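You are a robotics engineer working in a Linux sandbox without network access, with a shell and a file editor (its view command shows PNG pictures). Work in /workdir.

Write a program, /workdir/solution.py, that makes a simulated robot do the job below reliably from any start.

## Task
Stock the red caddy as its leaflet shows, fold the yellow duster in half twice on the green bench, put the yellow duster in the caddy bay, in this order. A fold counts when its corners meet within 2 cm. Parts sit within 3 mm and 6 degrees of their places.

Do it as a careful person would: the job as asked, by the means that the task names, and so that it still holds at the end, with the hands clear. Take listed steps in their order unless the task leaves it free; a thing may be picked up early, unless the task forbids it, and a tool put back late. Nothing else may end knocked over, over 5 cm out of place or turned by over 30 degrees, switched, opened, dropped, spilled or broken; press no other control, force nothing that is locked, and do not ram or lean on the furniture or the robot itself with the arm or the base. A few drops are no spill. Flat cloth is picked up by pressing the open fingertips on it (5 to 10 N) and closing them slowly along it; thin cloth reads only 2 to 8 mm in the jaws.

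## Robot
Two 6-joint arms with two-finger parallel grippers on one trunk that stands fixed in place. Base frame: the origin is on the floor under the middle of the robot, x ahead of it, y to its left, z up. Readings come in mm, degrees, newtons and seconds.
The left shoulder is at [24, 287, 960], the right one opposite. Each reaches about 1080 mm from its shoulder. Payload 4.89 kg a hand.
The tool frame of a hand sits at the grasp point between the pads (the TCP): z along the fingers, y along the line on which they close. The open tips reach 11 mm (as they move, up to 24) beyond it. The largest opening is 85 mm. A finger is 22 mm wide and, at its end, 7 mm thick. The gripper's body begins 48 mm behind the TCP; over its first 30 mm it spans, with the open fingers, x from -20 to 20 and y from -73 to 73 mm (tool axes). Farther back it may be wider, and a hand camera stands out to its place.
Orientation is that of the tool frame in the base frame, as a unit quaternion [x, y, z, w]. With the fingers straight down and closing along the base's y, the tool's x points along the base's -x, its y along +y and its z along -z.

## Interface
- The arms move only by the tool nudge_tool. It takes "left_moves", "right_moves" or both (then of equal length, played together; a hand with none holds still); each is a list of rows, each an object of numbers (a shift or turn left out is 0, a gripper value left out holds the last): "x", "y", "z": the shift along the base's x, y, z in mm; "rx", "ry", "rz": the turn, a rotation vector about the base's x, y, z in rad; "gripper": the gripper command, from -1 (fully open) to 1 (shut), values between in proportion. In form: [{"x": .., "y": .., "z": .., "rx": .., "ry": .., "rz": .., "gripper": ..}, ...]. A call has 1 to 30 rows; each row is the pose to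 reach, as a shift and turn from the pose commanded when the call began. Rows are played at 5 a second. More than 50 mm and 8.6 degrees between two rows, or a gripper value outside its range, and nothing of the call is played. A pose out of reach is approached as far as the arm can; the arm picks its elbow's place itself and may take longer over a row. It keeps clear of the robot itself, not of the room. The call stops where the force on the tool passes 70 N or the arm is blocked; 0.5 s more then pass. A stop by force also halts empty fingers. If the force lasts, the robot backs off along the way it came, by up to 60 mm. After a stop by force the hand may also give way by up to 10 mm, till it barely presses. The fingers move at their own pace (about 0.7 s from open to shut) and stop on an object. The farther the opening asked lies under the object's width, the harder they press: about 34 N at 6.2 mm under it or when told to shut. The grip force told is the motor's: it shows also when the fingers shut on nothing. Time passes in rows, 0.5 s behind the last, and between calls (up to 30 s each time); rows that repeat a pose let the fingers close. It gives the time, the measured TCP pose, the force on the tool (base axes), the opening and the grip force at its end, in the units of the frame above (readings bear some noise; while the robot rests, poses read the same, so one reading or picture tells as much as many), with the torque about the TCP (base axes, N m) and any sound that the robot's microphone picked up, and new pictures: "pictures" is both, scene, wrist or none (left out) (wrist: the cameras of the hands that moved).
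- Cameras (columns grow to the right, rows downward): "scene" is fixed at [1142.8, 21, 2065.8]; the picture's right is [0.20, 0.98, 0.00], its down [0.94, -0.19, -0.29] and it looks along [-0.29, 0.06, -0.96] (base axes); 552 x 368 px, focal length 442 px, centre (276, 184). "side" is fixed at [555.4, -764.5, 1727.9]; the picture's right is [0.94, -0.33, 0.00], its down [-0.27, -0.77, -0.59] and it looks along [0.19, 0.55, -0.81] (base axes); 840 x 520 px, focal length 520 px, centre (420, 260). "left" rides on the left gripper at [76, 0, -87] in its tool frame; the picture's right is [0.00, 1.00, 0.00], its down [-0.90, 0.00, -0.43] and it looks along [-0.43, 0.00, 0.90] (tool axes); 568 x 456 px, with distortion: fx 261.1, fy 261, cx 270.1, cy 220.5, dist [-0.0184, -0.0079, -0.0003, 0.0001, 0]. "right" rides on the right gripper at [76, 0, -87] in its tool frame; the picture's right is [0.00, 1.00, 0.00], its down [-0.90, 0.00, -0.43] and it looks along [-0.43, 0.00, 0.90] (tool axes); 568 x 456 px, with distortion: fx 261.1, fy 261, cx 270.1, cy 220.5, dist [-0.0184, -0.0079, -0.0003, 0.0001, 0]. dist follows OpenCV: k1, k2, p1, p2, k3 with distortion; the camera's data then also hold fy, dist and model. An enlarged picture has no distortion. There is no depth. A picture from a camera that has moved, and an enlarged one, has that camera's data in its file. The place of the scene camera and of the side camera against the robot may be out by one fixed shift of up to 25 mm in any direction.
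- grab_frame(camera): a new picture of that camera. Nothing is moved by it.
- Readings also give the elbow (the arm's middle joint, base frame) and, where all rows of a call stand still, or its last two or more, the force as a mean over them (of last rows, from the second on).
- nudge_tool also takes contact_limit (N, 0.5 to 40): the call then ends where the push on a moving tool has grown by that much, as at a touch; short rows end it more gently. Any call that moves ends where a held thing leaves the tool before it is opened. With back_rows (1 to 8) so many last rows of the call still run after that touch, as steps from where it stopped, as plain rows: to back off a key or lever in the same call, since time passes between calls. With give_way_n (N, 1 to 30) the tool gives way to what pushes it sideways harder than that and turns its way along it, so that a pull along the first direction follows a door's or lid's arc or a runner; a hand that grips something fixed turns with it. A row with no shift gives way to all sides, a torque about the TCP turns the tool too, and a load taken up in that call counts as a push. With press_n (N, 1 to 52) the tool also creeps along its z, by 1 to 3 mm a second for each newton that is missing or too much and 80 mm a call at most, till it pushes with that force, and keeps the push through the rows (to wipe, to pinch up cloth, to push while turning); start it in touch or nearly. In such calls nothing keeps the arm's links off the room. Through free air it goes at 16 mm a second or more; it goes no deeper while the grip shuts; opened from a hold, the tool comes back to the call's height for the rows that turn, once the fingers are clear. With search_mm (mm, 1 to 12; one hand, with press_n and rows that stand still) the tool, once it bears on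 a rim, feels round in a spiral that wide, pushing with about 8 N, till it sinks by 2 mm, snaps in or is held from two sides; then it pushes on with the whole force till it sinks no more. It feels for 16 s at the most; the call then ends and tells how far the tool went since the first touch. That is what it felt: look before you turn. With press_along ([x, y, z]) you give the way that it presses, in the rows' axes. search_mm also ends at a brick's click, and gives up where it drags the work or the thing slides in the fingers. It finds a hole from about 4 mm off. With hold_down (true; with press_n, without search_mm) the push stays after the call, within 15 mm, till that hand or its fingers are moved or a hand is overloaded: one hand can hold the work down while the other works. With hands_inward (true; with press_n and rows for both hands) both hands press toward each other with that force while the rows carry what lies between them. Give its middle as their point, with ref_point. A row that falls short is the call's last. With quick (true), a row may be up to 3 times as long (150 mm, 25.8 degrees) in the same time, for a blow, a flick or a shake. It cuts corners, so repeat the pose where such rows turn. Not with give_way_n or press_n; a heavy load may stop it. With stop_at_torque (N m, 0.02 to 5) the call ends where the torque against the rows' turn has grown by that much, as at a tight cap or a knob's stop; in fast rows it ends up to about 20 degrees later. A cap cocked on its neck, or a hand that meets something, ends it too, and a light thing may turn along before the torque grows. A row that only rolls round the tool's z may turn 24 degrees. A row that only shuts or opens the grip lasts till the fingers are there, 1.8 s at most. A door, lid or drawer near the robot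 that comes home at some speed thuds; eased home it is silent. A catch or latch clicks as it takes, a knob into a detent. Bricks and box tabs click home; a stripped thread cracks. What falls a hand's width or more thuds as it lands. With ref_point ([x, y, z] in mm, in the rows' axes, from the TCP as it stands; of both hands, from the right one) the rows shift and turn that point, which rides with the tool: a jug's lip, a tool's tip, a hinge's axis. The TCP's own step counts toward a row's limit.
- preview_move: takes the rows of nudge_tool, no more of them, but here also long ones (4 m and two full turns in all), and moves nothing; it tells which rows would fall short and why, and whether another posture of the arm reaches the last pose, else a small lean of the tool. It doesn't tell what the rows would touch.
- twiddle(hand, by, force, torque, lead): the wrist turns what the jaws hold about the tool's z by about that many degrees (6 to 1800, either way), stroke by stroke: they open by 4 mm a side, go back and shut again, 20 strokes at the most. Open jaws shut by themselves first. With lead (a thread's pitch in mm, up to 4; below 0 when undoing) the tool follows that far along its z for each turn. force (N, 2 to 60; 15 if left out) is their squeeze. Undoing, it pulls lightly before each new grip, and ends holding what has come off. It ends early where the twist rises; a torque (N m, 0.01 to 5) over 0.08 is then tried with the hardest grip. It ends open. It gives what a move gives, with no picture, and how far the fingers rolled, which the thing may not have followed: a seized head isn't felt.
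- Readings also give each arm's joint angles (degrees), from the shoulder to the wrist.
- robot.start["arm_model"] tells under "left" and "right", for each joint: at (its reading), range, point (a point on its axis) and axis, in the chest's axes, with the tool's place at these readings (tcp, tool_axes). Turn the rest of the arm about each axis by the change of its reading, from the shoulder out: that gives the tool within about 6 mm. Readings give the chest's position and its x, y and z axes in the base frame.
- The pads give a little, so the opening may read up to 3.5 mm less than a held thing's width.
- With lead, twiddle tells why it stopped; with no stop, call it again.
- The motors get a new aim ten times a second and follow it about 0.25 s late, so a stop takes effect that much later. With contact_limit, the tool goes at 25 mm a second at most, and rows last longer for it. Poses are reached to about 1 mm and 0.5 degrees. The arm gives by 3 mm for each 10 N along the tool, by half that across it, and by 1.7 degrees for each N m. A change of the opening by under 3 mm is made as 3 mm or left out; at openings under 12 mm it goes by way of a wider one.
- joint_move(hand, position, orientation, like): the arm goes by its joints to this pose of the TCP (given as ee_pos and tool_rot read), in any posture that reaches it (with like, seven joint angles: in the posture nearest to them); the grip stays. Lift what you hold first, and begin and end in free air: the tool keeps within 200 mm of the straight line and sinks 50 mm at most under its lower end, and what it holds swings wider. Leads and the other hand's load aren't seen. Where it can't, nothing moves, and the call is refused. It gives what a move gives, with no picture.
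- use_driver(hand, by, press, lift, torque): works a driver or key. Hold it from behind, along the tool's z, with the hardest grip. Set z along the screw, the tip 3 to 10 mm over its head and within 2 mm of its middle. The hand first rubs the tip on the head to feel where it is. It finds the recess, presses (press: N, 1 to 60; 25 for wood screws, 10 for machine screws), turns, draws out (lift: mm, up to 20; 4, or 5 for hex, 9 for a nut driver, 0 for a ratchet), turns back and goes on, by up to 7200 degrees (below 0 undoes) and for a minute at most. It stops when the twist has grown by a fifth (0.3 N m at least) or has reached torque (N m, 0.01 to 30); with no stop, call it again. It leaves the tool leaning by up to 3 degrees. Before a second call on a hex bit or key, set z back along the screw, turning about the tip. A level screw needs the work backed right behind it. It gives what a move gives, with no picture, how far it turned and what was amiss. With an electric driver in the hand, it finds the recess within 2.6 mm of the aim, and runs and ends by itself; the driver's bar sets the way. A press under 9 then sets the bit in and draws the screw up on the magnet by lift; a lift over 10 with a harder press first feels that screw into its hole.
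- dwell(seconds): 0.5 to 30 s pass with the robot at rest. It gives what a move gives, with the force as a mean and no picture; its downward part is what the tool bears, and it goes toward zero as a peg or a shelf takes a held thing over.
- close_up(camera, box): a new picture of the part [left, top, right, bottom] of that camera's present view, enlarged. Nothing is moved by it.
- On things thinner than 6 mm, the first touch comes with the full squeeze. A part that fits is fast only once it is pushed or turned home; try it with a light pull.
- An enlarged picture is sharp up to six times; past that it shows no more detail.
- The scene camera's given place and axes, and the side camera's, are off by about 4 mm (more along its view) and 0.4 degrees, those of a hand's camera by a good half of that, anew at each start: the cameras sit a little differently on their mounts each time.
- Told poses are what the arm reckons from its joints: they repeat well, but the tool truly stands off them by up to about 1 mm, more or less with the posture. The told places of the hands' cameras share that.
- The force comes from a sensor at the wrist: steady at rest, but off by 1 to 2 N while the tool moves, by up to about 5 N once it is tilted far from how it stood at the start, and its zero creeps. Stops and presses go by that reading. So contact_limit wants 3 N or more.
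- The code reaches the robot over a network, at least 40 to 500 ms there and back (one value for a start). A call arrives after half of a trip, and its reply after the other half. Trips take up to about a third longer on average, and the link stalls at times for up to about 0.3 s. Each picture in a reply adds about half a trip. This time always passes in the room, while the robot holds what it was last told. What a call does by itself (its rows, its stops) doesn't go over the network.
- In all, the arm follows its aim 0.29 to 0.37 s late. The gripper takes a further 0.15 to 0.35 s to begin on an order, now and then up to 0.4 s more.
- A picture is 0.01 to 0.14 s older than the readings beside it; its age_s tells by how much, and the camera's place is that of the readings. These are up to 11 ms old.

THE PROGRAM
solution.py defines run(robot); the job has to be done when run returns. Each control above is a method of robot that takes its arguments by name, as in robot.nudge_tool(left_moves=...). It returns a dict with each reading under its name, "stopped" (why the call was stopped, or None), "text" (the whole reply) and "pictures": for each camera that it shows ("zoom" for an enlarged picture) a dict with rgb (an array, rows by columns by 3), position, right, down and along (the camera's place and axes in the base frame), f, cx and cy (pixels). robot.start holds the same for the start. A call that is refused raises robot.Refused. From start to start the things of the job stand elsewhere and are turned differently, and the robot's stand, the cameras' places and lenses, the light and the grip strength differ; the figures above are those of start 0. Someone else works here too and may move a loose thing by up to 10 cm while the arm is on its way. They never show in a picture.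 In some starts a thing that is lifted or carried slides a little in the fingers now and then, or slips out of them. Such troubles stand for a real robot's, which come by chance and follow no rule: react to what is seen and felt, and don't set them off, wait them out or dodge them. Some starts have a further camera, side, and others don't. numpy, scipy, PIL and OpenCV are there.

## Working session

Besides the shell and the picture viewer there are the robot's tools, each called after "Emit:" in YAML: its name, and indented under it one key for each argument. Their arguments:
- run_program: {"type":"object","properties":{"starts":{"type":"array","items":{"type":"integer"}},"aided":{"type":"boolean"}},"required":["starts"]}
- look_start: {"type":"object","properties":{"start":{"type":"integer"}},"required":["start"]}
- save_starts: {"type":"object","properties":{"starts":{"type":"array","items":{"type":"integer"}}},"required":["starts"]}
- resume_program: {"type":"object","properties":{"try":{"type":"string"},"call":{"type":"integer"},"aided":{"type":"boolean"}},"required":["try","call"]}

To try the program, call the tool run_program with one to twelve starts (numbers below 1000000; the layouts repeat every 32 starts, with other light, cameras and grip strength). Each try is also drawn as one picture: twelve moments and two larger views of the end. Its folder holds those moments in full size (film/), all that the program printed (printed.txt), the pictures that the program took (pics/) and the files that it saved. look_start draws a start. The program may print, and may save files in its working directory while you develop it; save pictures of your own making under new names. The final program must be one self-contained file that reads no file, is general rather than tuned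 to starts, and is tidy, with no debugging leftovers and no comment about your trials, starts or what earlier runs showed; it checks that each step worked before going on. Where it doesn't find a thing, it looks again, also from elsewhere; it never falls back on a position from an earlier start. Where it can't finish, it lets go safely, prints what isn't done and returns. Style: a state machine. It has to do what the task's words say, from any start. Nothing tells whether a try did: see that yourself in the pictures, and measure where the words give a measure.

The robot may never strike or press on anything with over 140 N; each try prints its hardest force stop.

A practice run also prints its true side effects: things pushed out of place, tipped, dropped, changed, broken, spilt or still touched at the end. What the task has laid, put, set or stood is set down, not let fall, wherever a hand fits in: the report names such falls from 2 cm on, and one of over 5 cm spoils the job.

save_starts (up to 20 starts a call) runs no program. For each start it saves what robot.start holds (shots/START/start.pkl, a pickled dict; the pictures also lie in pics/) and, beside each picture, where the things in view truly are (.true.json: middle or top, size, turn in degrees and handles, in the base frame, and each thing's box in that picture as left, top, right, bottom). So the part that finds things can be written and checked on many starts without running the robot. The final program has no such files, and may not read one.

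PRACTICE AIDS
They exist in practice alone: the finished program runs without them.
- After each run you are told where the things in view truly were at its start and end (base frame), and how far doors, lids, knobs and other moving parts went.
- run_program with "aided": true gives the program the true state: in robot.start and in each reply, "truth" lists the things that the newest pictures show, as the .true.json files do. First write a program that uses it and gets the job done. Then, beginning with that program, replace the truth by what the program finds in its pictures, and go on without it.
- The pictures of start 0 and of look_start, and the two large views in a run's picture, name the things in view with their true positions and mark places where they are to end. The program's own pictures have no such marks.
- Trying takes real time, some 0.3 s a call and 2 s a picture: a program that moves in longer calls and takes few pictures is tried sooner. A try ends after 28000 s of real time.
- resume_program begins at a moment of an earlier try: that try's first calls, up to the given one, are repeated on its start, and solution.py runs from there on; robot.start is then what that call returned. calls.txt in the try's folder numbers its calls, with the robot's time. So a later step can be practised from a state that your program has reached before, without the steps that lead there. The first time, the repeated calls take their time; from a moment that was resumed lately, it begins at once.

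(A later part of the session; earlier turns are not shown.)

Emit:
run_program:
  starts: [3052,3053,3054,3055,3056,3057,3058,3059,3060,3061]
  aided: false

```text
start 3052: the program ran to its end; ended at 478 s after 197 calls; force stops 0; side effects: none; picture: runs/102_start3052/film.png
truly, at the start (base frame, mm): oil dropper middle [723.0, -447.0, 791.0], turned 35.0 degrees; thread locker middle [789.0, -9.0, 775.0], turned -115.0 degrees; grease pot middle [666.0, -167.0, 767.0], turned 101.0 degrees; sealant stick middle [668.0, -265.0, 777.0], turned 166.0 degrees; leak tester middle [809.0, 53.0, 787.0], turned 88.0 degrees; graphite puffer middle [659.0, -91.0, 778.0], turned 161.0 degrees; yellow duster middle [810.0, 206.0, 742.0], its own corners [[652.0, 326.0, 741.0], [673.0, 69.0, 741.0], [966.0, 69.0, 741.0], [945.0, 364.0, 741.0]], 93% lying open; green bench top [946.0, 110.0, 740.0], turned -90.0 degrees; caddy bay top [823.0, -190.0, 744.0], turned -90.0 degrees; red caddy middle [856.0, -190.0, 753.0], turned -90.0 degrees
truly, at the end (base frame, mm): oil dropper middle [965.0, -67.0, 795.0], turned -92.0 degrees; thread locker middle [965.0, -111.0, 779.0], turned -84.0 degrees; grease pot middle [965.0, -160.0, 771.0], turned -11.0 degrees; sealant stick middle [965.0, -212.0, 781.0], turned 70.0 degrees; leak tester middle [965.0, -263.0, 791.0], turned 103.0 degrees; graphite puffer middle [966.0, -315.0, 782.0], turned 41.0 degrees; yellow duster middle [812.0, -190.0, 747.0], its own corners [[740.0, -119.0, 747.0], [743.0, -118.0, 751.0], [742.0, -123.0, 753.0], [741.0, -120.0, 745.0]], 27% lying open; green bench top [946.0, 110.0, 740.0], turned -90.0 degrees; caddy bay top [823.0, -190.0, 744.0], turned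 -90.0 degrees
The job is done.

start 3053: the program ran to its end; ended at 678 s after 261 calls; force stops 0; side effects: none; picture: runs/102_start3053/film.png
truly, at the start (base frame, mm): oil dropper middle [657.0, -283.0, 791.0], turned -70.0 degrees; thread locker middle [637.0, 39.0, 775.0], turned 67.0 degrees; grease pot middle [649.0, -44.0, 767.0], turned -12.0 degrees; sealant stick middle [734.0, -420.0, 777.0], turned -27.0 degrees; leak tester middle [727.0, 25.0, 787.0], turned 44.0 degrees; graphite puffer middle [621.0, 144.0, 778.0], turned -22.0 degrees; yellow duster middle [802.0, 275.0, 742.0], its own corners [[630.0, 374.0, 741.0], [684.0, 121.0, 741.0], [975.0, 160.0, 741.0], [916.0, 449.0, 741.0]], 94% lying open; green bench top [946.0, 110.0, 740.0], turned -90.0 degrees; caddy bay top [823.0, -190.0, 744.0], turned -90.0 degrees; red caddy middle [856.0, -190.0, 753.0], turned -90.0 degrees
truly, at the end (base frame, mm): oil dropper middle [964.0, -67.0, 795.0], turned -104.0 degrees; thread locker middle [963.0, -111.0, 779.0], turned -53.0 degrees; grease pot middle [964.0, -160.0, 771.0], turned -159.0 degrees; sealant stick middle [963.0, -213.0, 781.0], turned -115.0 degrees; leak tester middle [963.0, -263.0, 791.0], turned 60.0 degrees; graphite puffer middle [964.0, -315.0, 782.0], turned -2.0 degrees; yellow duster middle [809.0, -194.0, 748.0], its own corners [[737.0, -125.0, 747.0], [741.0, -120.0, 750.0], [741.0, -122.0, 752.0], [737.0, -125.0, 745.0]], 26% lying open; green bench top [946.0, 110.0, 740.0], turned -90.0 degrees; caddy bay top [822.0, -191.0, 744.0], turned -90.0 degrees
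CARRY: stopped in row 9 (right hand): the held thing left the tool; the commanded pose is now the measured one
LOWER: the oil dropper did not go down to its place
The job is done.

start 3054: the program ran to its end; ended at 557 s after 206 calls; force stops 0; side effects: none; picture: runs/102_start3054/film.png
truly, at the start (base frame, mm): oil dropper middle [674.0, -344.0, 791.0], turned 83.0 degrees; thread locker middle [741.0, -107.0, 775.0], turned 18.0 degrees; grease pot middle [651.0, -148.0, 767.0], turned -54.0 degrees; sealant stick middle [650.0, -474.0, 777.0], turned 10.0 degrees; leak tester middle [644.0, -62.0, 787.0], turned 3.0 degrees; graphite puffer middle [658.0, -238.0, 778.0], turned -10.0 degrees; yellow duster middle [802.0, 143.0, 742.0], its own corners [[636.0, 252.0, 741.0], [675.0, -4.0, 741.0], [968.0, 18.0, 741.0], [926.0, 310.0, 741.0]], 94% lying open; green bench top [946.0, 10.0, 740.0], turned -90.0 degrees; caddy bay top [823.0, -290.0, 744.0], turned -90.0 degrees; red caddy middle [856.0, -290.0, 753.0], turned -90.0 degrees
truly, at the end (base frame, mm): oil dropper middle [965.0, -166.0, 795.0], turned -101.0 degrees; thread locker middle [965.0, -211.0, 779.0], turned -78.0 degrees; grease pot middle [964.0, -261.0, 771.0], turned -134.0 degrees; sealant stick middle [966.0, -313.0, 781.0], turned 146.0 degrees; leak tester middle [965.0, -363.0, 791.0], turned -141.0 degrees; graphite puffer middle [965.0, -415.0, 782.0], turned -122.0 degrees; yellow duster middle [814.0, -248.0, 748.0], its own corners [[739.0, -183.0, 746.0], [744.0, -175.0, 749.0], [742.0, -180.0, 752.0], [741.0, -182.0, 745.0]], 27% lying open; green bench top [946.0, 10.0, 740.0], turned -90.0 degrees; caddy bay top [823.0, -290.0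, 744.0], turned -90.0 degrees
The job is done.

start 3055: the program ran to its end; ended at 544 s after 206 calls; force stops 0; side effects: none; picture: runs/102_start3055/film.png
truly, at the start (base frame, mm): oil dropper middle [788.0, -295.0, 791.0], turned -60.0 degrees; thread locker middle [680.0, -20.0, 775.0], turned 92.0 degrees; grease pot middle [658.0, -105.0, 767.0], turned -87.0 degrees; sealant stick middle [648.0, -222.0, 777.0], turned 81.0 degrees; leak tester middle [798.0, 153.0, 787.0], turned -89.0 degrees; graphite puffer middle [658.0, -291.0, 778.0], turned 92.0 degrees; yellow duster middle [818.0, 354.0, 742.0], its own corners [[657.0, 470.0, 741.0], [685.0, 213.0, 741.0], [979.0, 221.0, 741.0], [949.0, 516.0, 741.0]], 93% lying open; green bench top [946.0, 210.0, 740.0], turned -90.0 degrees; caddy bay top [823.0, -90.0, 744.0], turned -90.0 degrees; red caddy middle [856.0, -90.0, 753.0], turned -90.0 degrees
truly, at the end (base frame, mm): oil dropper middle [964.0, 34.0, 795.0], turned 156.0 degrees; thread locker middle [965.0, -11.0, 779.0], turned -12.0 degrees; grease pot middle [965.0, -60.0, 771.0], turned 130.0 degrees; sealant stick middle [964.0, -112.0, 781.0], turned -40.0 degrees; leak tester middle [965.0, -163.0, 791.0], turned -81.0 degrees; graphite puffer middle [966.0, -215.0, 782.0], turned -12.0 degrees; yellow duster middle [812.0, -88.0, 748.0], its own corners [[735.0, -26.0, 746.0], [742.0, -15.0, 748.0], [739.0, -22.0, 752.0], [737.0, -24.0, 745.0]], 27% lying open; green bench top [946.0, 210.0, 740.0], turned -90.0 degrees; caddy bay top [823.0, -90.0, 744.0], turned -90.0 degrees
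The job is done.

start 3056: the program ran to its end; ended at 500 s after 207 calls; force stops 0; side effects: none; picture: runs/102_start3056/film.png
truly, at the start (base frame, mm): oil dropper middle [689.0, -380.0, 791.0], turned 33.0 degrees; thread locker middle [646.0, -37.0, 775.0], turned 175.0 degrees; grease pot middle [661.0, -140.0, 767.0], turned -97.0 degrees; sealant stick middle [677.0, -275.0, 777.0], turned -100.0 degrees; leak tester middle [663.0, 86.0, 787.0], turned -172.0 degrees; graphite puffer middle [733.0, 65.0, 778.0], turned 60.0 degrees; yellow duster middle [798.0, 338.0, 742.0], its own corners [[618.0, 421.0, 741.0], [694.0, 174.0, 741.0], [981.0, 238.0, 741.0], [896.0, 522.0, 741.0]], 94% lying open; green bench top [946.0, 160.0, 740.0], turned -90.0 degrees; caddy bay top [823.0, -140.0, 744.0], turned -90.0 degrees; red caddy middle [856.0, -140.0, 753.0], turned -90.0 degrees
truly, at the end (base frame, mm): oil dropper middle [965.0, -16.0, 795.0], turned -103.0 degrees; thread locker middle [964.0, -61.0, 779.0], turned 47.0 degrees; grease pot middle [964.0, -111.0, 771.0], turned 119.0 degrees; sealant stick middle [964.0, -162.0, 781.0], turned 164.0 degrees; leak tester middle [965.0, -213.0, 791.0], turned -164.0 degrees; graphite puffer middle [965.0, -266.0, 782.0], turned 92.0 degrees; yellow duster middle [813.0, -142.0, 748.0], its own corners [[741.0, -73.0, 747.0], [744.0, -69.0, 752.0], [743.0, -72.0, 753.0], [742.0, -73.0, 745.0]], 26% lying open; green bench top [946.0, 160.0, 740.0], turned -90.0 degrees; caddy bay top [823.0, -140.0, 744.0], turned -90.0 degrees
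The job is done.

start 3057: the program ran to its end; ended at 557 s after 201 calls; force stops 0; side effects: none; picture: runs/102_start3057/film.png
truly, at the start (base frame, mm): oil dropper middle [659.0, -267.0, 791.0], turned -29.0 degrees; thread locker middle [608.0, -193.0, 775.0], turned -134.0 degrees; grease pot middle [644.0, -132.0, 767.0], turned -1.0 degrees; sealant stick middle [655.0, -336.0, 777.0], turned -49.0 degrees; leak tester middle [630.0, 60.0, 787.0], turned -11.0 degrees; graphite puffer middle [741.0, 56.0, 778.0], turned -137.0 degrees; yellow duster middle [770.0, 298.0, 742.0], its own corners [[616.0, 424.0, 741.0], [628.0, 166.0, 741.0], [922.0, 156.0, 741.0], [911.0, 451.0, 741.0]], 94% lying open; green bench top [946.0, 160.0, 740.0], turned -90.0 degrees; caddy bay top [823.0, -140.0, 744.0], turned -90.0 degrees
truly, at the end (base frame, mm): oil dropper middle [966.0, -17.0, 795.0], turned 171.0 degrees; thread locker middle [965.0, -61.0, 779.0], turned 90.0 degrees; grease pot middle [965.0, -111.0, 771.0], turned -144.0 degrees; sealant stick middle [965.0, -163.0, 781.0], turned -137.0 degrees; leak tester middle [964.0, -213.0, 791.0], turned -163.0 degrees; graphite puffer middle [964.0, -265.0, 782.0], turned -105.0 degrees; yellow duster middle [812.0, -142.0, 748.0], its own corners [[741.0, -72.0, 747.0], [745.0, -68.0, 751.0], [744.0, -71.0, 753.0], [740.0, -73.0, 745.0]], 27% lying open; green bench top [946.0, 160.0, 740.0], turned -90.0 degrees; caddy bay top [823.0, -140.0, 744.0], turned -90.0 degrees
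The job is done.

start 3058: the program ran to its end; ended at 833 s after 284 calls; force stops 0; side effects: none; picture: runs/102_start3058/film.png
truly, at the start (base frame, mm): oil dropper middle [715.0, -417.0, 791.0], turned 84.0 degrees; thread locker middle [648.0, -13.0, 775.0], turned 138.0 degrees; grease pot middle [652.0, -202.0, 767.0], turned -77.0 degrees; sealant stick middle [779.0, -423.0, 777.0], turned 77.0 degrees; leak tester middle [816.0, 29.0, 787.0], turned -138.0 degrees; graphite puffer middle [636.0, -76.0, 778.0], turned -99.0 degrees; yellow duster middle [812.0, 276.0, 742.0], its own corners [[652.0, 395.0, 741.0], [676.0, 137.0, 741.0], [970.0, 141.0, 741.0], [945.0, 436.0, 741.0]], 94% lying open; green bench top [946.0, 110.0, 740.0], turned -90.0 degrees; caddy bay top [824.0, -190.0, 744.0], turned -90.0 degrees
truly, at the end (base frame, mm): oil dropper middle [965.0, -65.0, 795.0], turned -52.0 degrees; thread locker middle [964.0, -110.0, 779.0], turned 9.0 degrees; grease pot middle [965.0, -160.0, 771.0], turned 147.0 degrees; sealant stick middle [964.0, -212.0, 781.0], turned -11.0 degrees; leak tester middle [964.0, -263.0, 791.0], turned -4.0 degrees; graphite puffer middle [965.0, -315.0, 782.0], turned 140.0 degrees; yellow duster middle [812.0, -192.0, 749.0], its own corners [[743.0, -122.0, 747.0], [744.0, -118.0, 750.0], [744.0, -122.0, 752.0], [743.0, -123.0, 745.0]], 26% lying open; green bench top [946.0, 110.0, 740.0], turned -90.0 degrees; caddy bay top [824.0, -190.0, 744.0], turned -90.0 degrees
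CARRY: stopped in row 8 (right hand): the held thing left the tool; the commanded pose is now the measured one
LOWER: the leak tester did not go down to its place
The job is done.

start 3059: the program ran to its end; ended at 553 s after 212 calls; force stops 0; side effects: none; picture: runs/102_start3059/film.png
truly, at the start (base frame, mm): oil dropper middle [697.0, -193.0, 791.0], turned -112.0 degrees; thread locker middle [747.0, 105.0, 775.0], turned 57.0 degrees; grease pot middle [734.0, -391.0, 767.0], turned 100.0 degrees; sealant stick middle [698.0, -127.0, 777.0], turned 109.0 degrees; leak tester middle [857.0, 99.0, 787.0], turned 91.0 degrees; graphite puffer middle [727.0, -79.0, 778.0], turned 12.0 degrees; yellow duster middle [884.0, 300.0, 742.0], its own corners [[702.0, 380.0, 741.0], [783.0, 134.0, 741.0], [1069.0, 204.0, 741.0], [978.0, 486.0, 741.0]], 94% lying open; green bench top [996.0, 160.0, 740.0], turned -90.0 degrees; caddy bay top [873.0, -140.0, 744.0], turned -90.0 degrees
truly, at the end (base frame, mm): oil dropper middle [1014.0, -16.0, 795.0], turned 119.0 degrees; thread locker middle [1014.0, -60.0, 779.0], turned 73.0 degrees; grease pot middle [1014.0, -111.0, 771.0], turned -18.0 degrees; sealant stick middle [1014.0, -163.0, 781.0], turned 140.0 degrees; leak tester middle [1014.0, -213.0, 791.0], turned 108.0 degrees; graphite puffer middle [1014.0, -266.0, 782.0], turned -108.0 degrees; yellow duster middle [860.0, -141.0, 748.0], its own corners [[787.0, -73.0, 747.0], [793.0, -68.0, 750.0], [792.0, -69.0, 752.0], [788.0, -73.0, 745.0]], 27% lying open; green bench top [996.0, 160.0, 740.0], turned -90.0 degrees; caddy bay top [873.0, -140.0, 744.0], turned -90.0 degrees
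The job is done.

start 3060: the program ran to its end; ended at 524 s after 201 calls; force stops 0; side effects: none; picture: runs/102_start3060/film.png
truly, at the start (base frame, mm): oil dropper middle [678.0, -381.0, 791.0], turned 172.0 degrees; thread locker middle [740.0, -344.0, 775.0], turned -6.0 degrees; grease pot middle [653.0, -138.0, 767.0], turned -108.0 degrees; sealant stick middle [647.0, -225.0, 777.0], turned 154.0 degrees; leak tester middle [760.0, 67.0, 787.0], turned -20.0 degrees; graphite puffer middle [681.0, 4.0, 778.0], turned -5.0 degrees; yellow duster middle [859.0, 298.0, 742.0], its own corners [[696.0, 412.0, 741.0], [728.0, 155.0, 741.0], [1022.0, 168.0, 741.0], [988.0, 461.0, 741.0]], 94% lying open; green bench top [946.0, 160.0, 740.0], turned -90.0 degrees; caddy bay top [823.0, -140.0, 744.0], turned -90.0 degrees; red caddy middle [856.0, -140.0, 753.0], turned -90.0 degrees
truly, at the end (base frame, mm): oil dropper middle [965.0, -16.0, 795.0], turned 36.0 degrees; thread locker middle [965.0, -60.0, 779.0], turned -98.0 degrees; grease pot middle [966.0, -110.0, 771.0], turned 109.0 degrees; sealant stick middle [966.0, -162.0, 781.0], turned 50.0 degrees; leak tester middle [965.0, -213.0, 791.0], turned -4.0 degrees; graphite puffer middle [966.0, -265.0, 782.0], turned -134.0 degrees; yellow duster middle [816.0, -144.0, 747.0], its own corners [[737.0, -77.0, 746.0], [747.0, -69.0, 750.0], [744.0, -81.0, 753.0], [743.0, -75.0, 745.0]], 27% lying open; green bench top [946.0, 160.0, 740.0], turned -90.0 degrees; caddy bay top [823.0, -140.0, 744.0], turned -90.0 degrees
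The job is done.

start 3061: the program ran to its end; ended at 526 s after 207 calls; force stops 0; side effects: none; picture: runs/102_start3061/film.png
truly, at the start (base frame, mm): oil dropper middle [721.0, -518.0, 791.0], turned -170.0 degrees; thread locker middle [801.0, -98.0, 775.0], turned 139.0 degrees; grease pot middle [649.0, -299.0, 767.0], turned -77.0 degrees; sealant stick middle [788.0, -497.0, 777.0], turned -49.0 degrees; leak tester middle [683.0, -60.0, 787.0], turned 50.0 degrees; graphite puffer middle [644.0, -124.0, 778.0], turned 97.0 degrees; yellow duster middle [839.0, 143.0, 742.0], its own corners [[699.0, 284.0, 741.0], [685.0, 26.0, 741.0], [976.0, -13.0, 741.0], [994.0, 282.0, 741.0]], 93% lying open; green bench top [946.0, 10.0, 740.0], turned -90.0 degrees; caddy bay top [824.0, -290.0, 744.0], turned -90.0 degrees
truly, at the end (base frame, mm): oil dropper middle [964.0, -166.0, 795.0], turned 6.0 degrees; thread locker middle [965.0, -210.0, 779.0], turned -174.0 degrees; grease pot middle [964.0, -260.0, 771.0], turned 155.0 degrees; sealant stick middle [965.0, -313.0, 781.0], turned -129.0 degrees; leak tester middle [965.0, -362.0, 791.0], turned -86.0 degrees; graphite puffer middle [965.0, -416.0, 782.0], turned -24.0 degrees; yellow duster middle [810.0, -248.0, 748.0], its own corners [[733.0, -184.0, 746.0], [741.0, -175.0, 748.0], [740.0, -178.0, 751.0], [735.0, -183.0, 745.0]], 28% lying open; green bench top [946.0, 10.0, 740.0], turned -90.0 degrees; caddy bay top [823.0, -290.0, 744.0], turned -90.0 degrees
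The job is done.
```

View /workdir/runs/102_start3061/film.png

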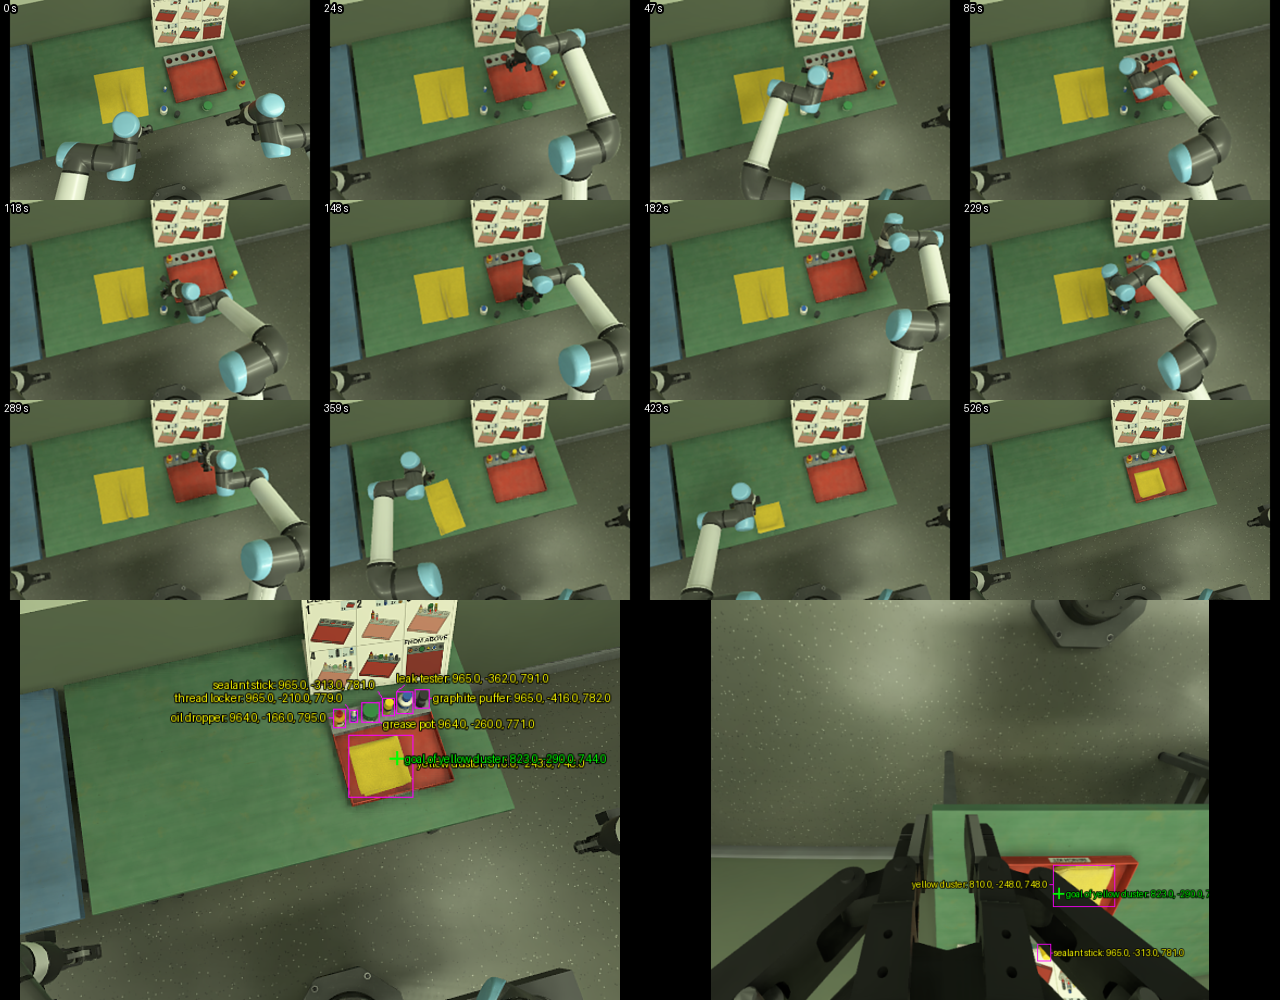

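Emit:
run_program:
  starts: [3062,3063,3064,3065,3066,3067,3068,3069,3070,3071]
  aided: false

```text
start 3062: the program ran to its end; ended at 566 s after 202 calls; force stops 0; side effects: none; picture: runs/103_start3062/film.png
truly, at the start (base frame, mm): oil dropper middle [717.0, -338.0, 791.0], turned 61.0 degrees; thread locker middle [768.0, 7.0, 775.0], turned -81.0 degrees; grease pot middle [682.0, -171.0, 767.0], turned 178.0 degrees; sealant stick middle [715.0, -236.0, 777.0], turned -5.0 degrees; leak tester middle [823.0, 41.0, 787.0], turned -82.0 degrees; graphite puffer middle [662.0, -38.0, 778.0], turned 28.0 degrees; yellow duster middle [852.0, 242.0, 742.0], its own corners [[751.0, 413.0, 741.0], [674.0, 166.0, 741.0], [947.0, 56.0, 741.0], [1037.0, 338.0, 741.0]], 94% lying open; green bench top [996.0, 110.0, 740.0], turned -90.0 degrees; caddy bay top [873.0, -190.0, 744.0], turned -90.0 degrees; red caddy middle [906.0, -190.0, 753.0], turned -90.0 degrees
truly, at the end (base frame, mm): oil dropper middle [1015.0, -67.0, 795.0], turned -71.0 degrees; thread locker middle [1016.0, -111.0, 779.0], turned -57.0 degrees; grease pot middle [1016.0, -161.0, 771.0], turned 90.0 degrees; sealant stick middle [1015.0, -213.0, 781.0], turned -116.0 degrees; leak tester middle [1015.0, -263.0, 791.0], turned -66.0 degrees; graphite puffer middle [1016.0, -316.0, 782.0], turned -105.0 degrees; yellow duster middle [867.0, -177.0, 748.0], its own corners [[793.0, -110.0, 746.0], [799.0, -102.0, 749.0], [797.0, -108.0, 752.0], [795.0, -109.0, 745.0]], 27% lying open; green bench top [996.0, 110.0, 740.0], turned -90.0 degrees; caddy bay top [873.0, -190.0, 744.0], turned -90.0 degrees
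The job is done.

start 3063: the program ran to its end; ended at 529 s after 197 calls; force stops 0; side effects: none; picture: runs/103_start3063/film.png
truly, at the start (base frame, mm): oil dropper middle [650.0, -415.0, 791.0], turned -112.0 degrees; thread locker middle [639.0, -153.0, 775.0], turned -26.0 degrees; grease pot middle [749.0, -468.0, 767.0], turned 96.0 degrees; sealant stick middle [618.0, 36.0, 777.0], turned -19.0 degrees; leak tester middle [668.0, -84.0, 787.0], turned -83.0 degrees; graphite puffer middle [636.0, -317.0, 778.0], turned 119.0 degrees; yellow duster middle [788.0, 217.0, 742.0], its own corners [[647.0, 357.0, 741.0], [634.0, 98.0, 741.0], [926.0, 61.0, 741.0], [943.0, 356.0, 741.0]], 94% lying open; green bench top [946.0, 60.0, 740.0], turned -90.0 degrees; caddy bay top [823.0, -240.0, 744.0], turned -90.0 degrees; red caddy middle [856.0, -240.0, 753.0], turned -90.0 degrees
truly, at the end (base frame, mm): oil dropper middle [964.0, -117.0, 795.0], turned 109.0 degrees; thread locker middle [965.0, -161.0, 779.0], turned 30.0 degrees; grease pot middle [965.0, -210.0, 771.0], turned -16.0 degrees; sealant stick middle [965.0, -263.0, 781.0], turned 66.0 degrees; leak tester middle [965.0, -312.0, 791.0], turned 140.0 degrees; graphite puffer middle [965.0, -366.0, 782.0], turned 23.0 degrees; yellow duster middle [814.0, -243.0, 748.0], its own corners [[745.0, -171.0, 750.0], [745.0, -170.0, 752.0], [746.0, -171.0, 754.0], [745.0, -173.0, 746.0]], 27% lying open; green bench top [946.0, 60.0, 740.0], turned -90.0 degrees; caddy bay top [823.0, -240.0, 744.0], turned -90.0 degrees
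The job is done.

start 3064: the program ran to its end; ended at 609 s after 219 calls; force stops 0; side effects: none; picture: runs/103_start3064/film.png
truly, at the start (base frame, mm): oil dropper middle [668.0, -235.0, 791.0], turned -11.0 degrees; thread locker middle [662.0, -332.0, 775.0], turned 86.0 degrees; grease pot middle [658.0, -26.0, 767.0], turned 49.0 degrees; sealant stick middle [726.0, -342.0, 777.0], turned 13.0 degrees; leak tester middle [731.0, 51.0, 787.0], turned -91.0 degrees; graphite puffer middle [619.0, 217.0, 778.0], turned -159.0 degrees; yellow duster middle [848.0, 255.0, 742.0], its own corners [[690.0, 376.0, 741.0], [710.0, 118.0, 741.0], [1005.0, 118.0, 741.0], [984.0, 413.0, 741.0]], 94% lying open; green bench top [946.0, 160.0, 740.0], turned -90.0 degrees; caddy bay top [823.0, -140.0, 744.0], turned -90.0 degrees; red caddy middle [856.0, -140.0, 753.0], turned -90.0 degrees
truly, at the end (base frame, mm): oil dropper middle [965.0, -17.0, 795.0], turned -163.0 degrees; thread locker middle [964.0, -61.0, 779.0], turned -11.0 degrees; grease pot middle [964.0, -111.0, 771.0], turned -95.0 degrees; sealant stick middle [965.0, -163.0, 781.0], turned -75.0 degrees; leak tester middle [965.0, -213.0, 791.0], turned -75.0 degrees; graphite puffer middle [964.0, -265.0, 782.0], turned -143.0 degrees; yellow duster middle [811.0, -141.0, 748.0], its own corners [[735.0, -77.0, 746.0], [741.0, -68.0, 749.0], [739.0, -74.0, 751.0], [738.0, -76.0, 745.0]], 27% lying open; green bench top [946.0, 160.0, 740.0], turned -90.0 degrees; caddy bay top [823.0, -140.0, 744.0], turned -90.0 degrees
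The job is done.

start 3065: the program ran to its end; ended at 526 s after 198 calls; force stops 0; side effects: none; picture: runs/103_start3065/film.png
truly, at the start (base frame, mm): oil dropper middle [630.0, -527.0, 791.0], turned 49.0 degrees; thread locker middle [764.0, -83.0, 775.0], turned -167.0 degrees; grease pot middle [653.0, -307.0, 767.0], turned -75.0 degrees; sealant stick middle [669.0, -372.0, 777.0], turned -87.0 degrees; leak tester middle [648.0, -125.0, 787.0], turned 58.0 degrees; graphite puffer middle [762.0, -510.0, 778.0], turned 136.0 degrees; yellow duster middle [817.0, 187.0, 742.0], its own corners [[650.0, 296.0, 741.0], [690.0, 40.0, 741.0], [984.0, 62.0, 741.0], [940.0, 355.0, 741.0]], 94% lying open; green bench top [946.0, 10.0, 740.0], turned -90.0 degrees; caddy bay top [823.0, -290.0, 744.0], turned -90.0 degrees; red caddy middle [856.0, -290.0, 753.0], turned -90.0 degrees
truly, at the end (base frame, mm): oil dropper middle [965.0, -167.0, 795.0], turned -79.0 degrees; thread locker middle [966.0, -210.0, 779.0], turned -118.0 degrees; grease pot middle [966.0, -261.0, 771.0], turned 108.0 degrees; sealant stick middle [965.0, -312.0, 781.0], turned 42.0 degrees; leak tester middle [965.0, -363.0, 791.0], turned -79.0 degrees; graphite puffer middle [965.0, -415.0, 782.0], turned 47.0 degrees; yellow duster middle [814.0, -246.0, 747.0], its own corners [[742.0, -174.0, 747.0], [746.0, -174.0, 751.0], [745.0, -179.0, 753.0], [743.0, -175.0, 745.0]], 27% lying open; green bench top [946.0, 10.0, 740.0], turned -90.0 degrees; caddy bay top [823.0, -290.0, 744.0], turned -90.0 degrees
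The job is done.

start 3066: the program ran to its end; ended at 541 s after 200 calls; force stops 0; side effects: none; picture: runs/103_start3066/film.png
truly, at the start (base frame, mm): oil dropper middle [702.0, -403.0, 791.0], turned 31.0 degrees; thread locker middle [804.0, -499.0, 775.0], turned 57.0 degrees; grease pot middle [708.0, -336.0, 767.0], turned 89.0 degrees; sealant stick middle [775.0, -65.0, 777.0], turned -83.0 degrees; leak tester middle [681.0, -123.0, 787.0], turned 40.0 degrees; graphite puffer middle [863.0, -53.0, 778.0], turned 72.0 degrees; yellow duster middle [849.0, 144.0, 742.0], its own corners [[671.0, 232.0, 741.0], [741.0, -17.0, 741.0], [1029.0, 40.0, 741.0], [951.0, 325.0, 741.0]], 94% lying open; green bench top [996.0, 10.0, 740.0], turned -90.0 degrees; caddy bay top [874.0, -290.0, 744.0], turned -90.0 degrees
truly, at the end (base frame, mm): oil dropper middle [1015.0, -167.0, 795.0], turned -64.0 degrees; thread locker middle [1016.0, -211.0, 779.0], turned -31.0 degrees; grease pot middle [1015.0, -261.0, 771.0], turned -32.0 degrees; sealant stick middle [1015.0, -313.0, 781.0], turned -51.0 degrees; leak tester middle [1015.0, -363.0, 791.0], turned -96.0 degrees; graphite puffer middle [1015.0, -415.0, 782.0], turned 96.0 degrees; yellow duster middle [864.0, -249.0, 748.0], its own corners [[798.0, -176.0, 746.0], [794.0, -177.0, 750.0], [794.0, -178.0, 752.0], [796.0, -177.0, 745.0]], 27% lying open; green bench top [996.0, 10.0, 740.0], turned -90.0 degrees; caddy bay top [874.0, -290.0, 744.0], turned -90.0 degrees
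The job is done.

start 3067: the program ran to its end; ended at 482 s after 209 calls; force stops 0; side effects: none; picture: runs/103_start3067/film.png
truly, at the start (base frame, mm): oil dropper middle [796.0, -290.0, 791.0], turned 132.0 degrees; thread locker middle [704.0, -111.0, 775.0], turned -34.0 degrees; grease pot middle [715.0, 23.0, 767.0], turned -84.0 degrees; sealant stick middle [681.0, -178.0, 777.0], turned 81.0 degrees; leak tester middle [852.0, 136.0, 787.0], turned -69.0 degrees; graphite puffer middle [755.0, 95.0, 778.0], turned 126.0 degrees; yellow duster middle [848.0, 339.0, 742.0], its own corners [[669.0, 426.0, 741.0], [741.0, 177.0, 741.0], [1029.0, 236.0, 741.0], [949.0, 521.0, 741.0]], 94% lying open; green bench top [996.0, 210.0, 740.0], turned -90.0 degrees; caddy bay top [873.0, -90.0, 744.0], turned -90.0 degrees; red caddy middle [906.0, -90.0, 753.0], turned -90.0 degrees
truly, at the end (base frame, mm): oil dropper middle [1015.0, 33.0, 795.0], turned 148.0 degrees; thread locker middle [1014.0, -11.0, 779.0], turned -138.0 degrees; grease pot middle [1015.0, -61.0, 771.0], turned -76.0 degrees; sealant stick middle [1014.0, -113.0, 781.0], turned -39.0 degrees; leak tester middle [1015.0, -163.0, 791.0], turned -53.0 degrees; graphite puffer middle [1015.0, -216.0, 782.0], turned 142.0 degrees; yellow duster middle [863.0, -92.0, 748.0], its own corners [[792.0, -23.0, 746.0], [794.0, -19.0, 751.0], [794.0, -21.0, 752.0], [791.0, -24.0, 745.0]], 27% lying open; green bench top [996.0, 210.0, 740.0], turned -90.0 degrees; caddy bay top [873.0, -90.0, 744.0], turned -90.0 degrees
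The job is done.

start 3068: the program ran to its end; ended at 492 s after 193 calls; force stops 0; side effects: none; picture: runs/103_start3068/film.png
truly, at the start (base frame, mm): oil dropper middle [655.0, -237.0, 791.0], turned -102.0 degrees; thread locker middle [732.0, 19.0, 775.0], turned -135.0 degrees; grease pot middle [700.0, -402.0, 767.0], turned -53.0 degrees; sealant stick middle [621.0, -85.0, 777.0], turned 128.0 degrees; leak tester middle [803.0, 10.0, 787.0], turned -120.0 degrees; graphite puffer middle [679.0, -111.0, 778.0], turned -11.0 degrees; yellow duster middle [796.0, 262.0, 742.0], its own corners [[647.0, 393.0, 741.0], [649.0, 135.0, 741.0], [943.0, 114.0, 741.0], [942.0, 410.0, 741.0]], 93% lying open; green bench top [946.0, 110.0, 740.0], turned -90.0 degrees; caddy bay top [823.0, -190.0, 744.0], turned -90.0 degrees; red caddy middle [856.0, -190.0, 753.0], turned -90.0 degrees
truly, at the end (base frame, mm): oil dropper middle [966.0, -67.0, 795.0], turned 67.0 degrees; thread locker middle [965.0, -111.0, 779.0], turned -103.0 degrees; grease pot middle [964.0, -161.0, 771.0], turned -173.0 degrees; sealant stick middle [966.0, -212.0, 781.0], turned 27.0 degrees; leak tester middle [965.0, -263.0, 791.0], turned -104.0 degrees; graphite puffer middle [964.0, -315.0, 782.0], turned -131.0 degrees; yellow duster middle [814.0, -192.0, 748.0], its own corners [[741.0, -122.0, 747.0], [745.0, -118.0, 749.0], [744.0, -126.0, 752.0], [742.0, -125.0, 745.0]], 27% lying open; green bench top [946.0, 110.0, 740.0], turned -90.0 degrees; caddy bay top [823.0, -190.0, 744.0], turned -90.0 degrees
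The job is done.

start 3069: the program ran to its end; ended at 118 s after 45 calls; force stops 0; side effects: none; picture: runs/103_start3069/film.png
truly, at the start (base frame, mm): oil dropper middle [769.0, -382.0, 791.0], turned 23.0 degrees; thread locker middle [670.0, -32.0, 775.0], turned -161.0 degrees; grease pot middle [717.0, -191.0, 767.0], turned -85.0 degrees; sealant stick middle [689.0, -341.0, 777.0], turned 48.0 degrees; leak tester middle [766.0, 28.0, 787.0], turned -100.0 degrees; graphite puffer middle [689.0, -92.0, 778.0], turned 52.0 degrees; yellow duster middle [886.0, 245.0, 742.0], its own corners [[776.0, 411.0, 741.0], [712.0, 160.0, 741.0], [990.0, 65.0, 741.0], [1065.0, 350.0, 741.0]], 94% lying open; green bench top [996.0, 110.0, 740.0], turned -90.0 degrees; caddy bay top [874.0, -190.0, 744.0], turned -90.0 degrees
truly, at the end (base frame, mm): oil dropper middle [769.0, -382.0, 791.0], turned 23.0 degrees; thread locker middle [670.0, -32.0, 775.0], turned -161.0 degrees; grease pot middle [717.0, -191.0, 767.0], turned -85.0 degrees; sealant stick middle [689.0, -341.0, 777.0], turned 48.0 degrees; leak tester middle [766.0, 28.0, 787.0], turned -100.0 degrees; graphite puffer middle [689.0, -92.0, 778.0], turned 52.0 degrees; yellow duster middle [886.0, 245.0, 742.0], its own corners [[776.0, 411.0, 741.0], [712.0, 160.0, 741.0], [990.0, 65.0, 741.0], [1065.0, 350.0, 741.0]], 94% lying open; green bench top [996.0, 110.0, 740.0], turned -90.0 degrees; caddy bay top [874.0, -190.0, 744.0], turned -90.0 degrees
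SURVEY: the caddy and the bench's edge do not show clearly
SURVEY: the caddy and the bench's edge do not show clearly
SURVEY: the caddy and the bench's edge do not show clearly
SURVEY: the caddy and the bench's edge do not show clearly
Not done: the oil dropper is not in its hole; the thread locker is not in its hole; the grease pot is not in its hole; the sealant stick is not in its hole; the leak tester is not in its hole; the graphite puffer is not in its hole; the duster is not folded twice; the duster is not in the bay.

start 3070: the program ran to its end; ended at 472 s after 207 calls; force stops 0; side effects: none; picture: runs/103_start3070/film.png
truly, at the start (base frame, mm): oil dropper middle [845.0, -476.0, 791.0], turned -111.0 degrees; thread locker middle [729.0, -495.0, 775.0], turned 123.0 degrees; grease pot middle [696.0, -189.0, 767.0], turned -119.0 degrees; sealant stick middle [688.0, -267.0, 777.0], turned -73.0 degrees; leak tester middle [713.0, -104.0, 787.0], turned -49.0 degrees; graphite puffer middle [861.0, -36.0, 778.0], turned -90.0 degrees; yellow duster middle [884.0, 212.0, 742.0], its own corners [[761.0, 369.0, 741.0], [717.0, 114.0, 741.0], [1002.0, 41.0, 741.0], [1055.0, 331.0, 741.0]], 94% lying open; green bench top [996.0, 60.0, 740.0], turned -90.0 degrees; caddy bay top [874.0, -240.0, 744.0], turned -90.0 degrees
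truly, at the end (base frame, mm): oil dropper middle [1015.0, -116.0, 795.0], turned -87.0 degrees; thread locker middle [1014.0, -160.0, 779.0], turned 27.0 degrees; grease pot middle [1014.0, -210.0, 771.0], turned -119.0 degrees; sealant stick middle [1015.0, -263.0, 781.0], turned 175.0 degrees; leak tester middle [1015.0, -311.0, 791.0], turned 175.0 degrees; graphite puffer middle [1016.0, -364.0, 782.0], turned -58.0 degrees; yellow duster middle [861.0, -197.0, 748.0], its own corners [[791.0, -128.0, 747.0], [791.0, -122.0, 751.0], [790.0, -124.0, 752.0], [792.0, -129.0, 745.0]], 27% lying open; green bench top [996.0, 60.0, 740.0], turned -90.0 degrees; caddy bay top [874.0, -240.0, 744.0], turned -90.0 degrees
The job is done.

start 3071: the program ran to its end; ended at 487 s after 209 calls; force stops 0; side effects: none; picture: runs/103_start3071/film.png
truly, at the start (base frame, mm): oil dropper middle [702.0, -93.0, 791.0], turned 49.0 degrees; thread locker middle [717.0, 16.0, 775.0], turned -10.0 degrees; grease pot middle [692.0, -188.0, 767.0], turned -64.0 degrees; sealant stick middle [704.0, -420.0, 777.0], turned -9.0 degrees; leak tester middle [823.0, 13.0, 787.0], turned -40.0 degrees; graphite puffer middle [673.0, -30.0, 778.0], turned -131.0 degrees; yellow duster middle [812.0, 277.0, 742.0], its own corners [[653.0, 397.0, 741.0], [675.0, 139.0, 741.0], [970.0, 141.0, 741.0], [947.0, 436.0, 741.0]], 94% lying open; green bench top [996.0, 110.0, 740.0], turned -90.0 degrees; caddy bay top [873.0, -190.0, 744.0], turned -90.0 degrees; red caddy middle [906.0, -190.0, 753.0], turned -90.0 degrees
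truly, at the end (base frame, mm): oil dropper middle [1015.0, -66.0, 795.0], turned -103.0 degrees; thread locker middle [1015.0, -111.0, 779.0], turned -106.0 degrees; grease pot middle [1015.0, -161.0, 771.0], turned 160.0 degrees; sealant stick middle [1015.0, -211.0, 781.0], turned -113.0 degrees; leak tester middle [1014.0, -262.0, 791.0], turned -24.0 degrees; graphite puffer middle [1015.0, -315.0, 782.0], turned 93.0 degrees; yellow duster middle [864.0, -175.0, 748.0], its own corners [[787.0, -107.0, 747.0], [794.0, -103.0, 751.0], [793.0, -111.0, 753.0], [788.0, -110.0, 745.0]], 28% lying open; green bench top [996.0, 110.0, 740.0], turned -90.0 degrees; caddy bay top [873.0, -190.0, 744.0], turned -90.0 degrees
The job is done.
```

```bash
cd /workdir && ls runs/103_start3069 runs/103_start3069/pics && cat runs/103_start3069/calls.txt | cut -c1-150 | head -50; ls src tools exp; wc -l src/*
```

```text
runs/103_start3069:
calls.txt
film
film.png
pics
printed.txt
solution.py

runs/103_start3069/pics:
000_left.json
000_left.png
000_right.json
000_right.png
000_scene.json
000_scene.png
000_side.json
000_side.png
002_scene.json
002_scene.png
003_side.json
003_side.png
006_right.json
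006_right.png
009_right.json
009_right.png
011_right.json
011_right.png
014_right.json
014_right.png
017_scene.json
017_scene.png
018_side.json
018_side.png
021_right.json
021_right.png
024_right.json
024_right.png
026_right.json
026_right.png
029_right.json
029_right.png
032_scene.json
032_scene.png
033_side.json
033_side.png
036_right.json
036_right.png
039_right.json
039_right.png
041_right.json
041_right.png
044_right.json
044_right.png
047_scene.json
047_scene.png
048_side.json
048_side.png
051_right.json
051_right.png
054_right.json
054_right.png
056_right.json
056_right.png
059_right.json
059_right.png
1 3.8 s nudge_tool
2 4.0 s grab_frame
3 4.3 s grab_frame
4 10.7 s nudge_tool
5 10.9 s grab_frame
6 18.1 s nudge_tool
7 18.3 s grab_frame
8 21.3 s nudge_tool
9 21.5 s grab_frame
10 25.9 s nudge_tool
11 26.1 s grab_frame
12 33.1 s nudge_tool
13 33.3 s grab_frame
14 33.6 s grab_frame
15 40.4 s nudge_tool
16 40.6 s grab_frame
17 47.9 s nudge_tool
18 48.0 s grab_frame
19 51.0 s nudge_tool
20 51.2 s grab_frame
21 55.0 s nudge_tool
22 55.2 s grab_frame
23 62.1 s nudge_tool
24 62.3 s grab_frame
25 62.6 s grab_frame
26 68.6 s nudge_tool
27 68.8 s grab_frame
28 76.0 s nudge_tool
29 76.2 s grab_frame
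30 79.2 s nudge_tool
31 79.3 s grab_frame
32 83.9 s nudge_tool
33 84.1 s grab_frame
34 91.0 s nudge_tool
35 91.2 s grab_frame
36 91.5 s grab_frame
37 96.7 s nudge_tool
38 96.9 s grab_frame
39 103.3 s nudge_tool
40 103.5 s grab_frame
41 106.5 s nudge_tool
42 106.7 s grab_frame
43 111.1 s nudge_tool
44 111.3 s grab_frame
45 118.0 s nudge_tool
exp:
a1.py
a2.py
a3.py
a4.py
c1.py
c10.py
c2.py
c3.py
c4.py
c5.py
c6.py
c7.py
c8.py
c9.py
clib.py
dbg.py
drop.py
e1.py
e2.py
e3.py
e4.py
e5.py
fl.py
gl.py
lib.py
peek.py
peek2.py
peek3.py
pk.py
pk2.py
pn.py
r2009.py
resume.py
stop.py
wall.py
watch.py

src:
10_base.py
20_arm.py
30_plan.py
40_view.py
45_bottles.py
50_cloth.py
60_place.py
65_states.py
70_stock.py
75_fold.py
80_job.py

tools:
S.py
bot.py
bot2.py
botv.py
cal.py
cast.py
cl.py
col.py
common.py
dims.py
ds.py
ed.py
edge.py
idx.py
judge.py
last.sh
lay.py
mont.py
n.sh
pl.py
r.py
res.py
show.sh
simplan.py
st.py
sum.py
t.py
t1.py
tb.py
tc.py
tf.py
tg.py
tplan.py
tr.py
ts.py
ts2.py
ts3.py
tw.py
unroll.py
  203 src/10_base.py
  257 src/20_arm.py
  176 src/30_plan.py
  226 src/40_view.py
  184 src/45_bottles.py
   77 src/50_cloth.py
   55 src/60_place.py
   28 src/65_states.py
  318 src/70_stock.py
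  324 src/75_fold.py
   65 src/80_job.py
 1913 total
```

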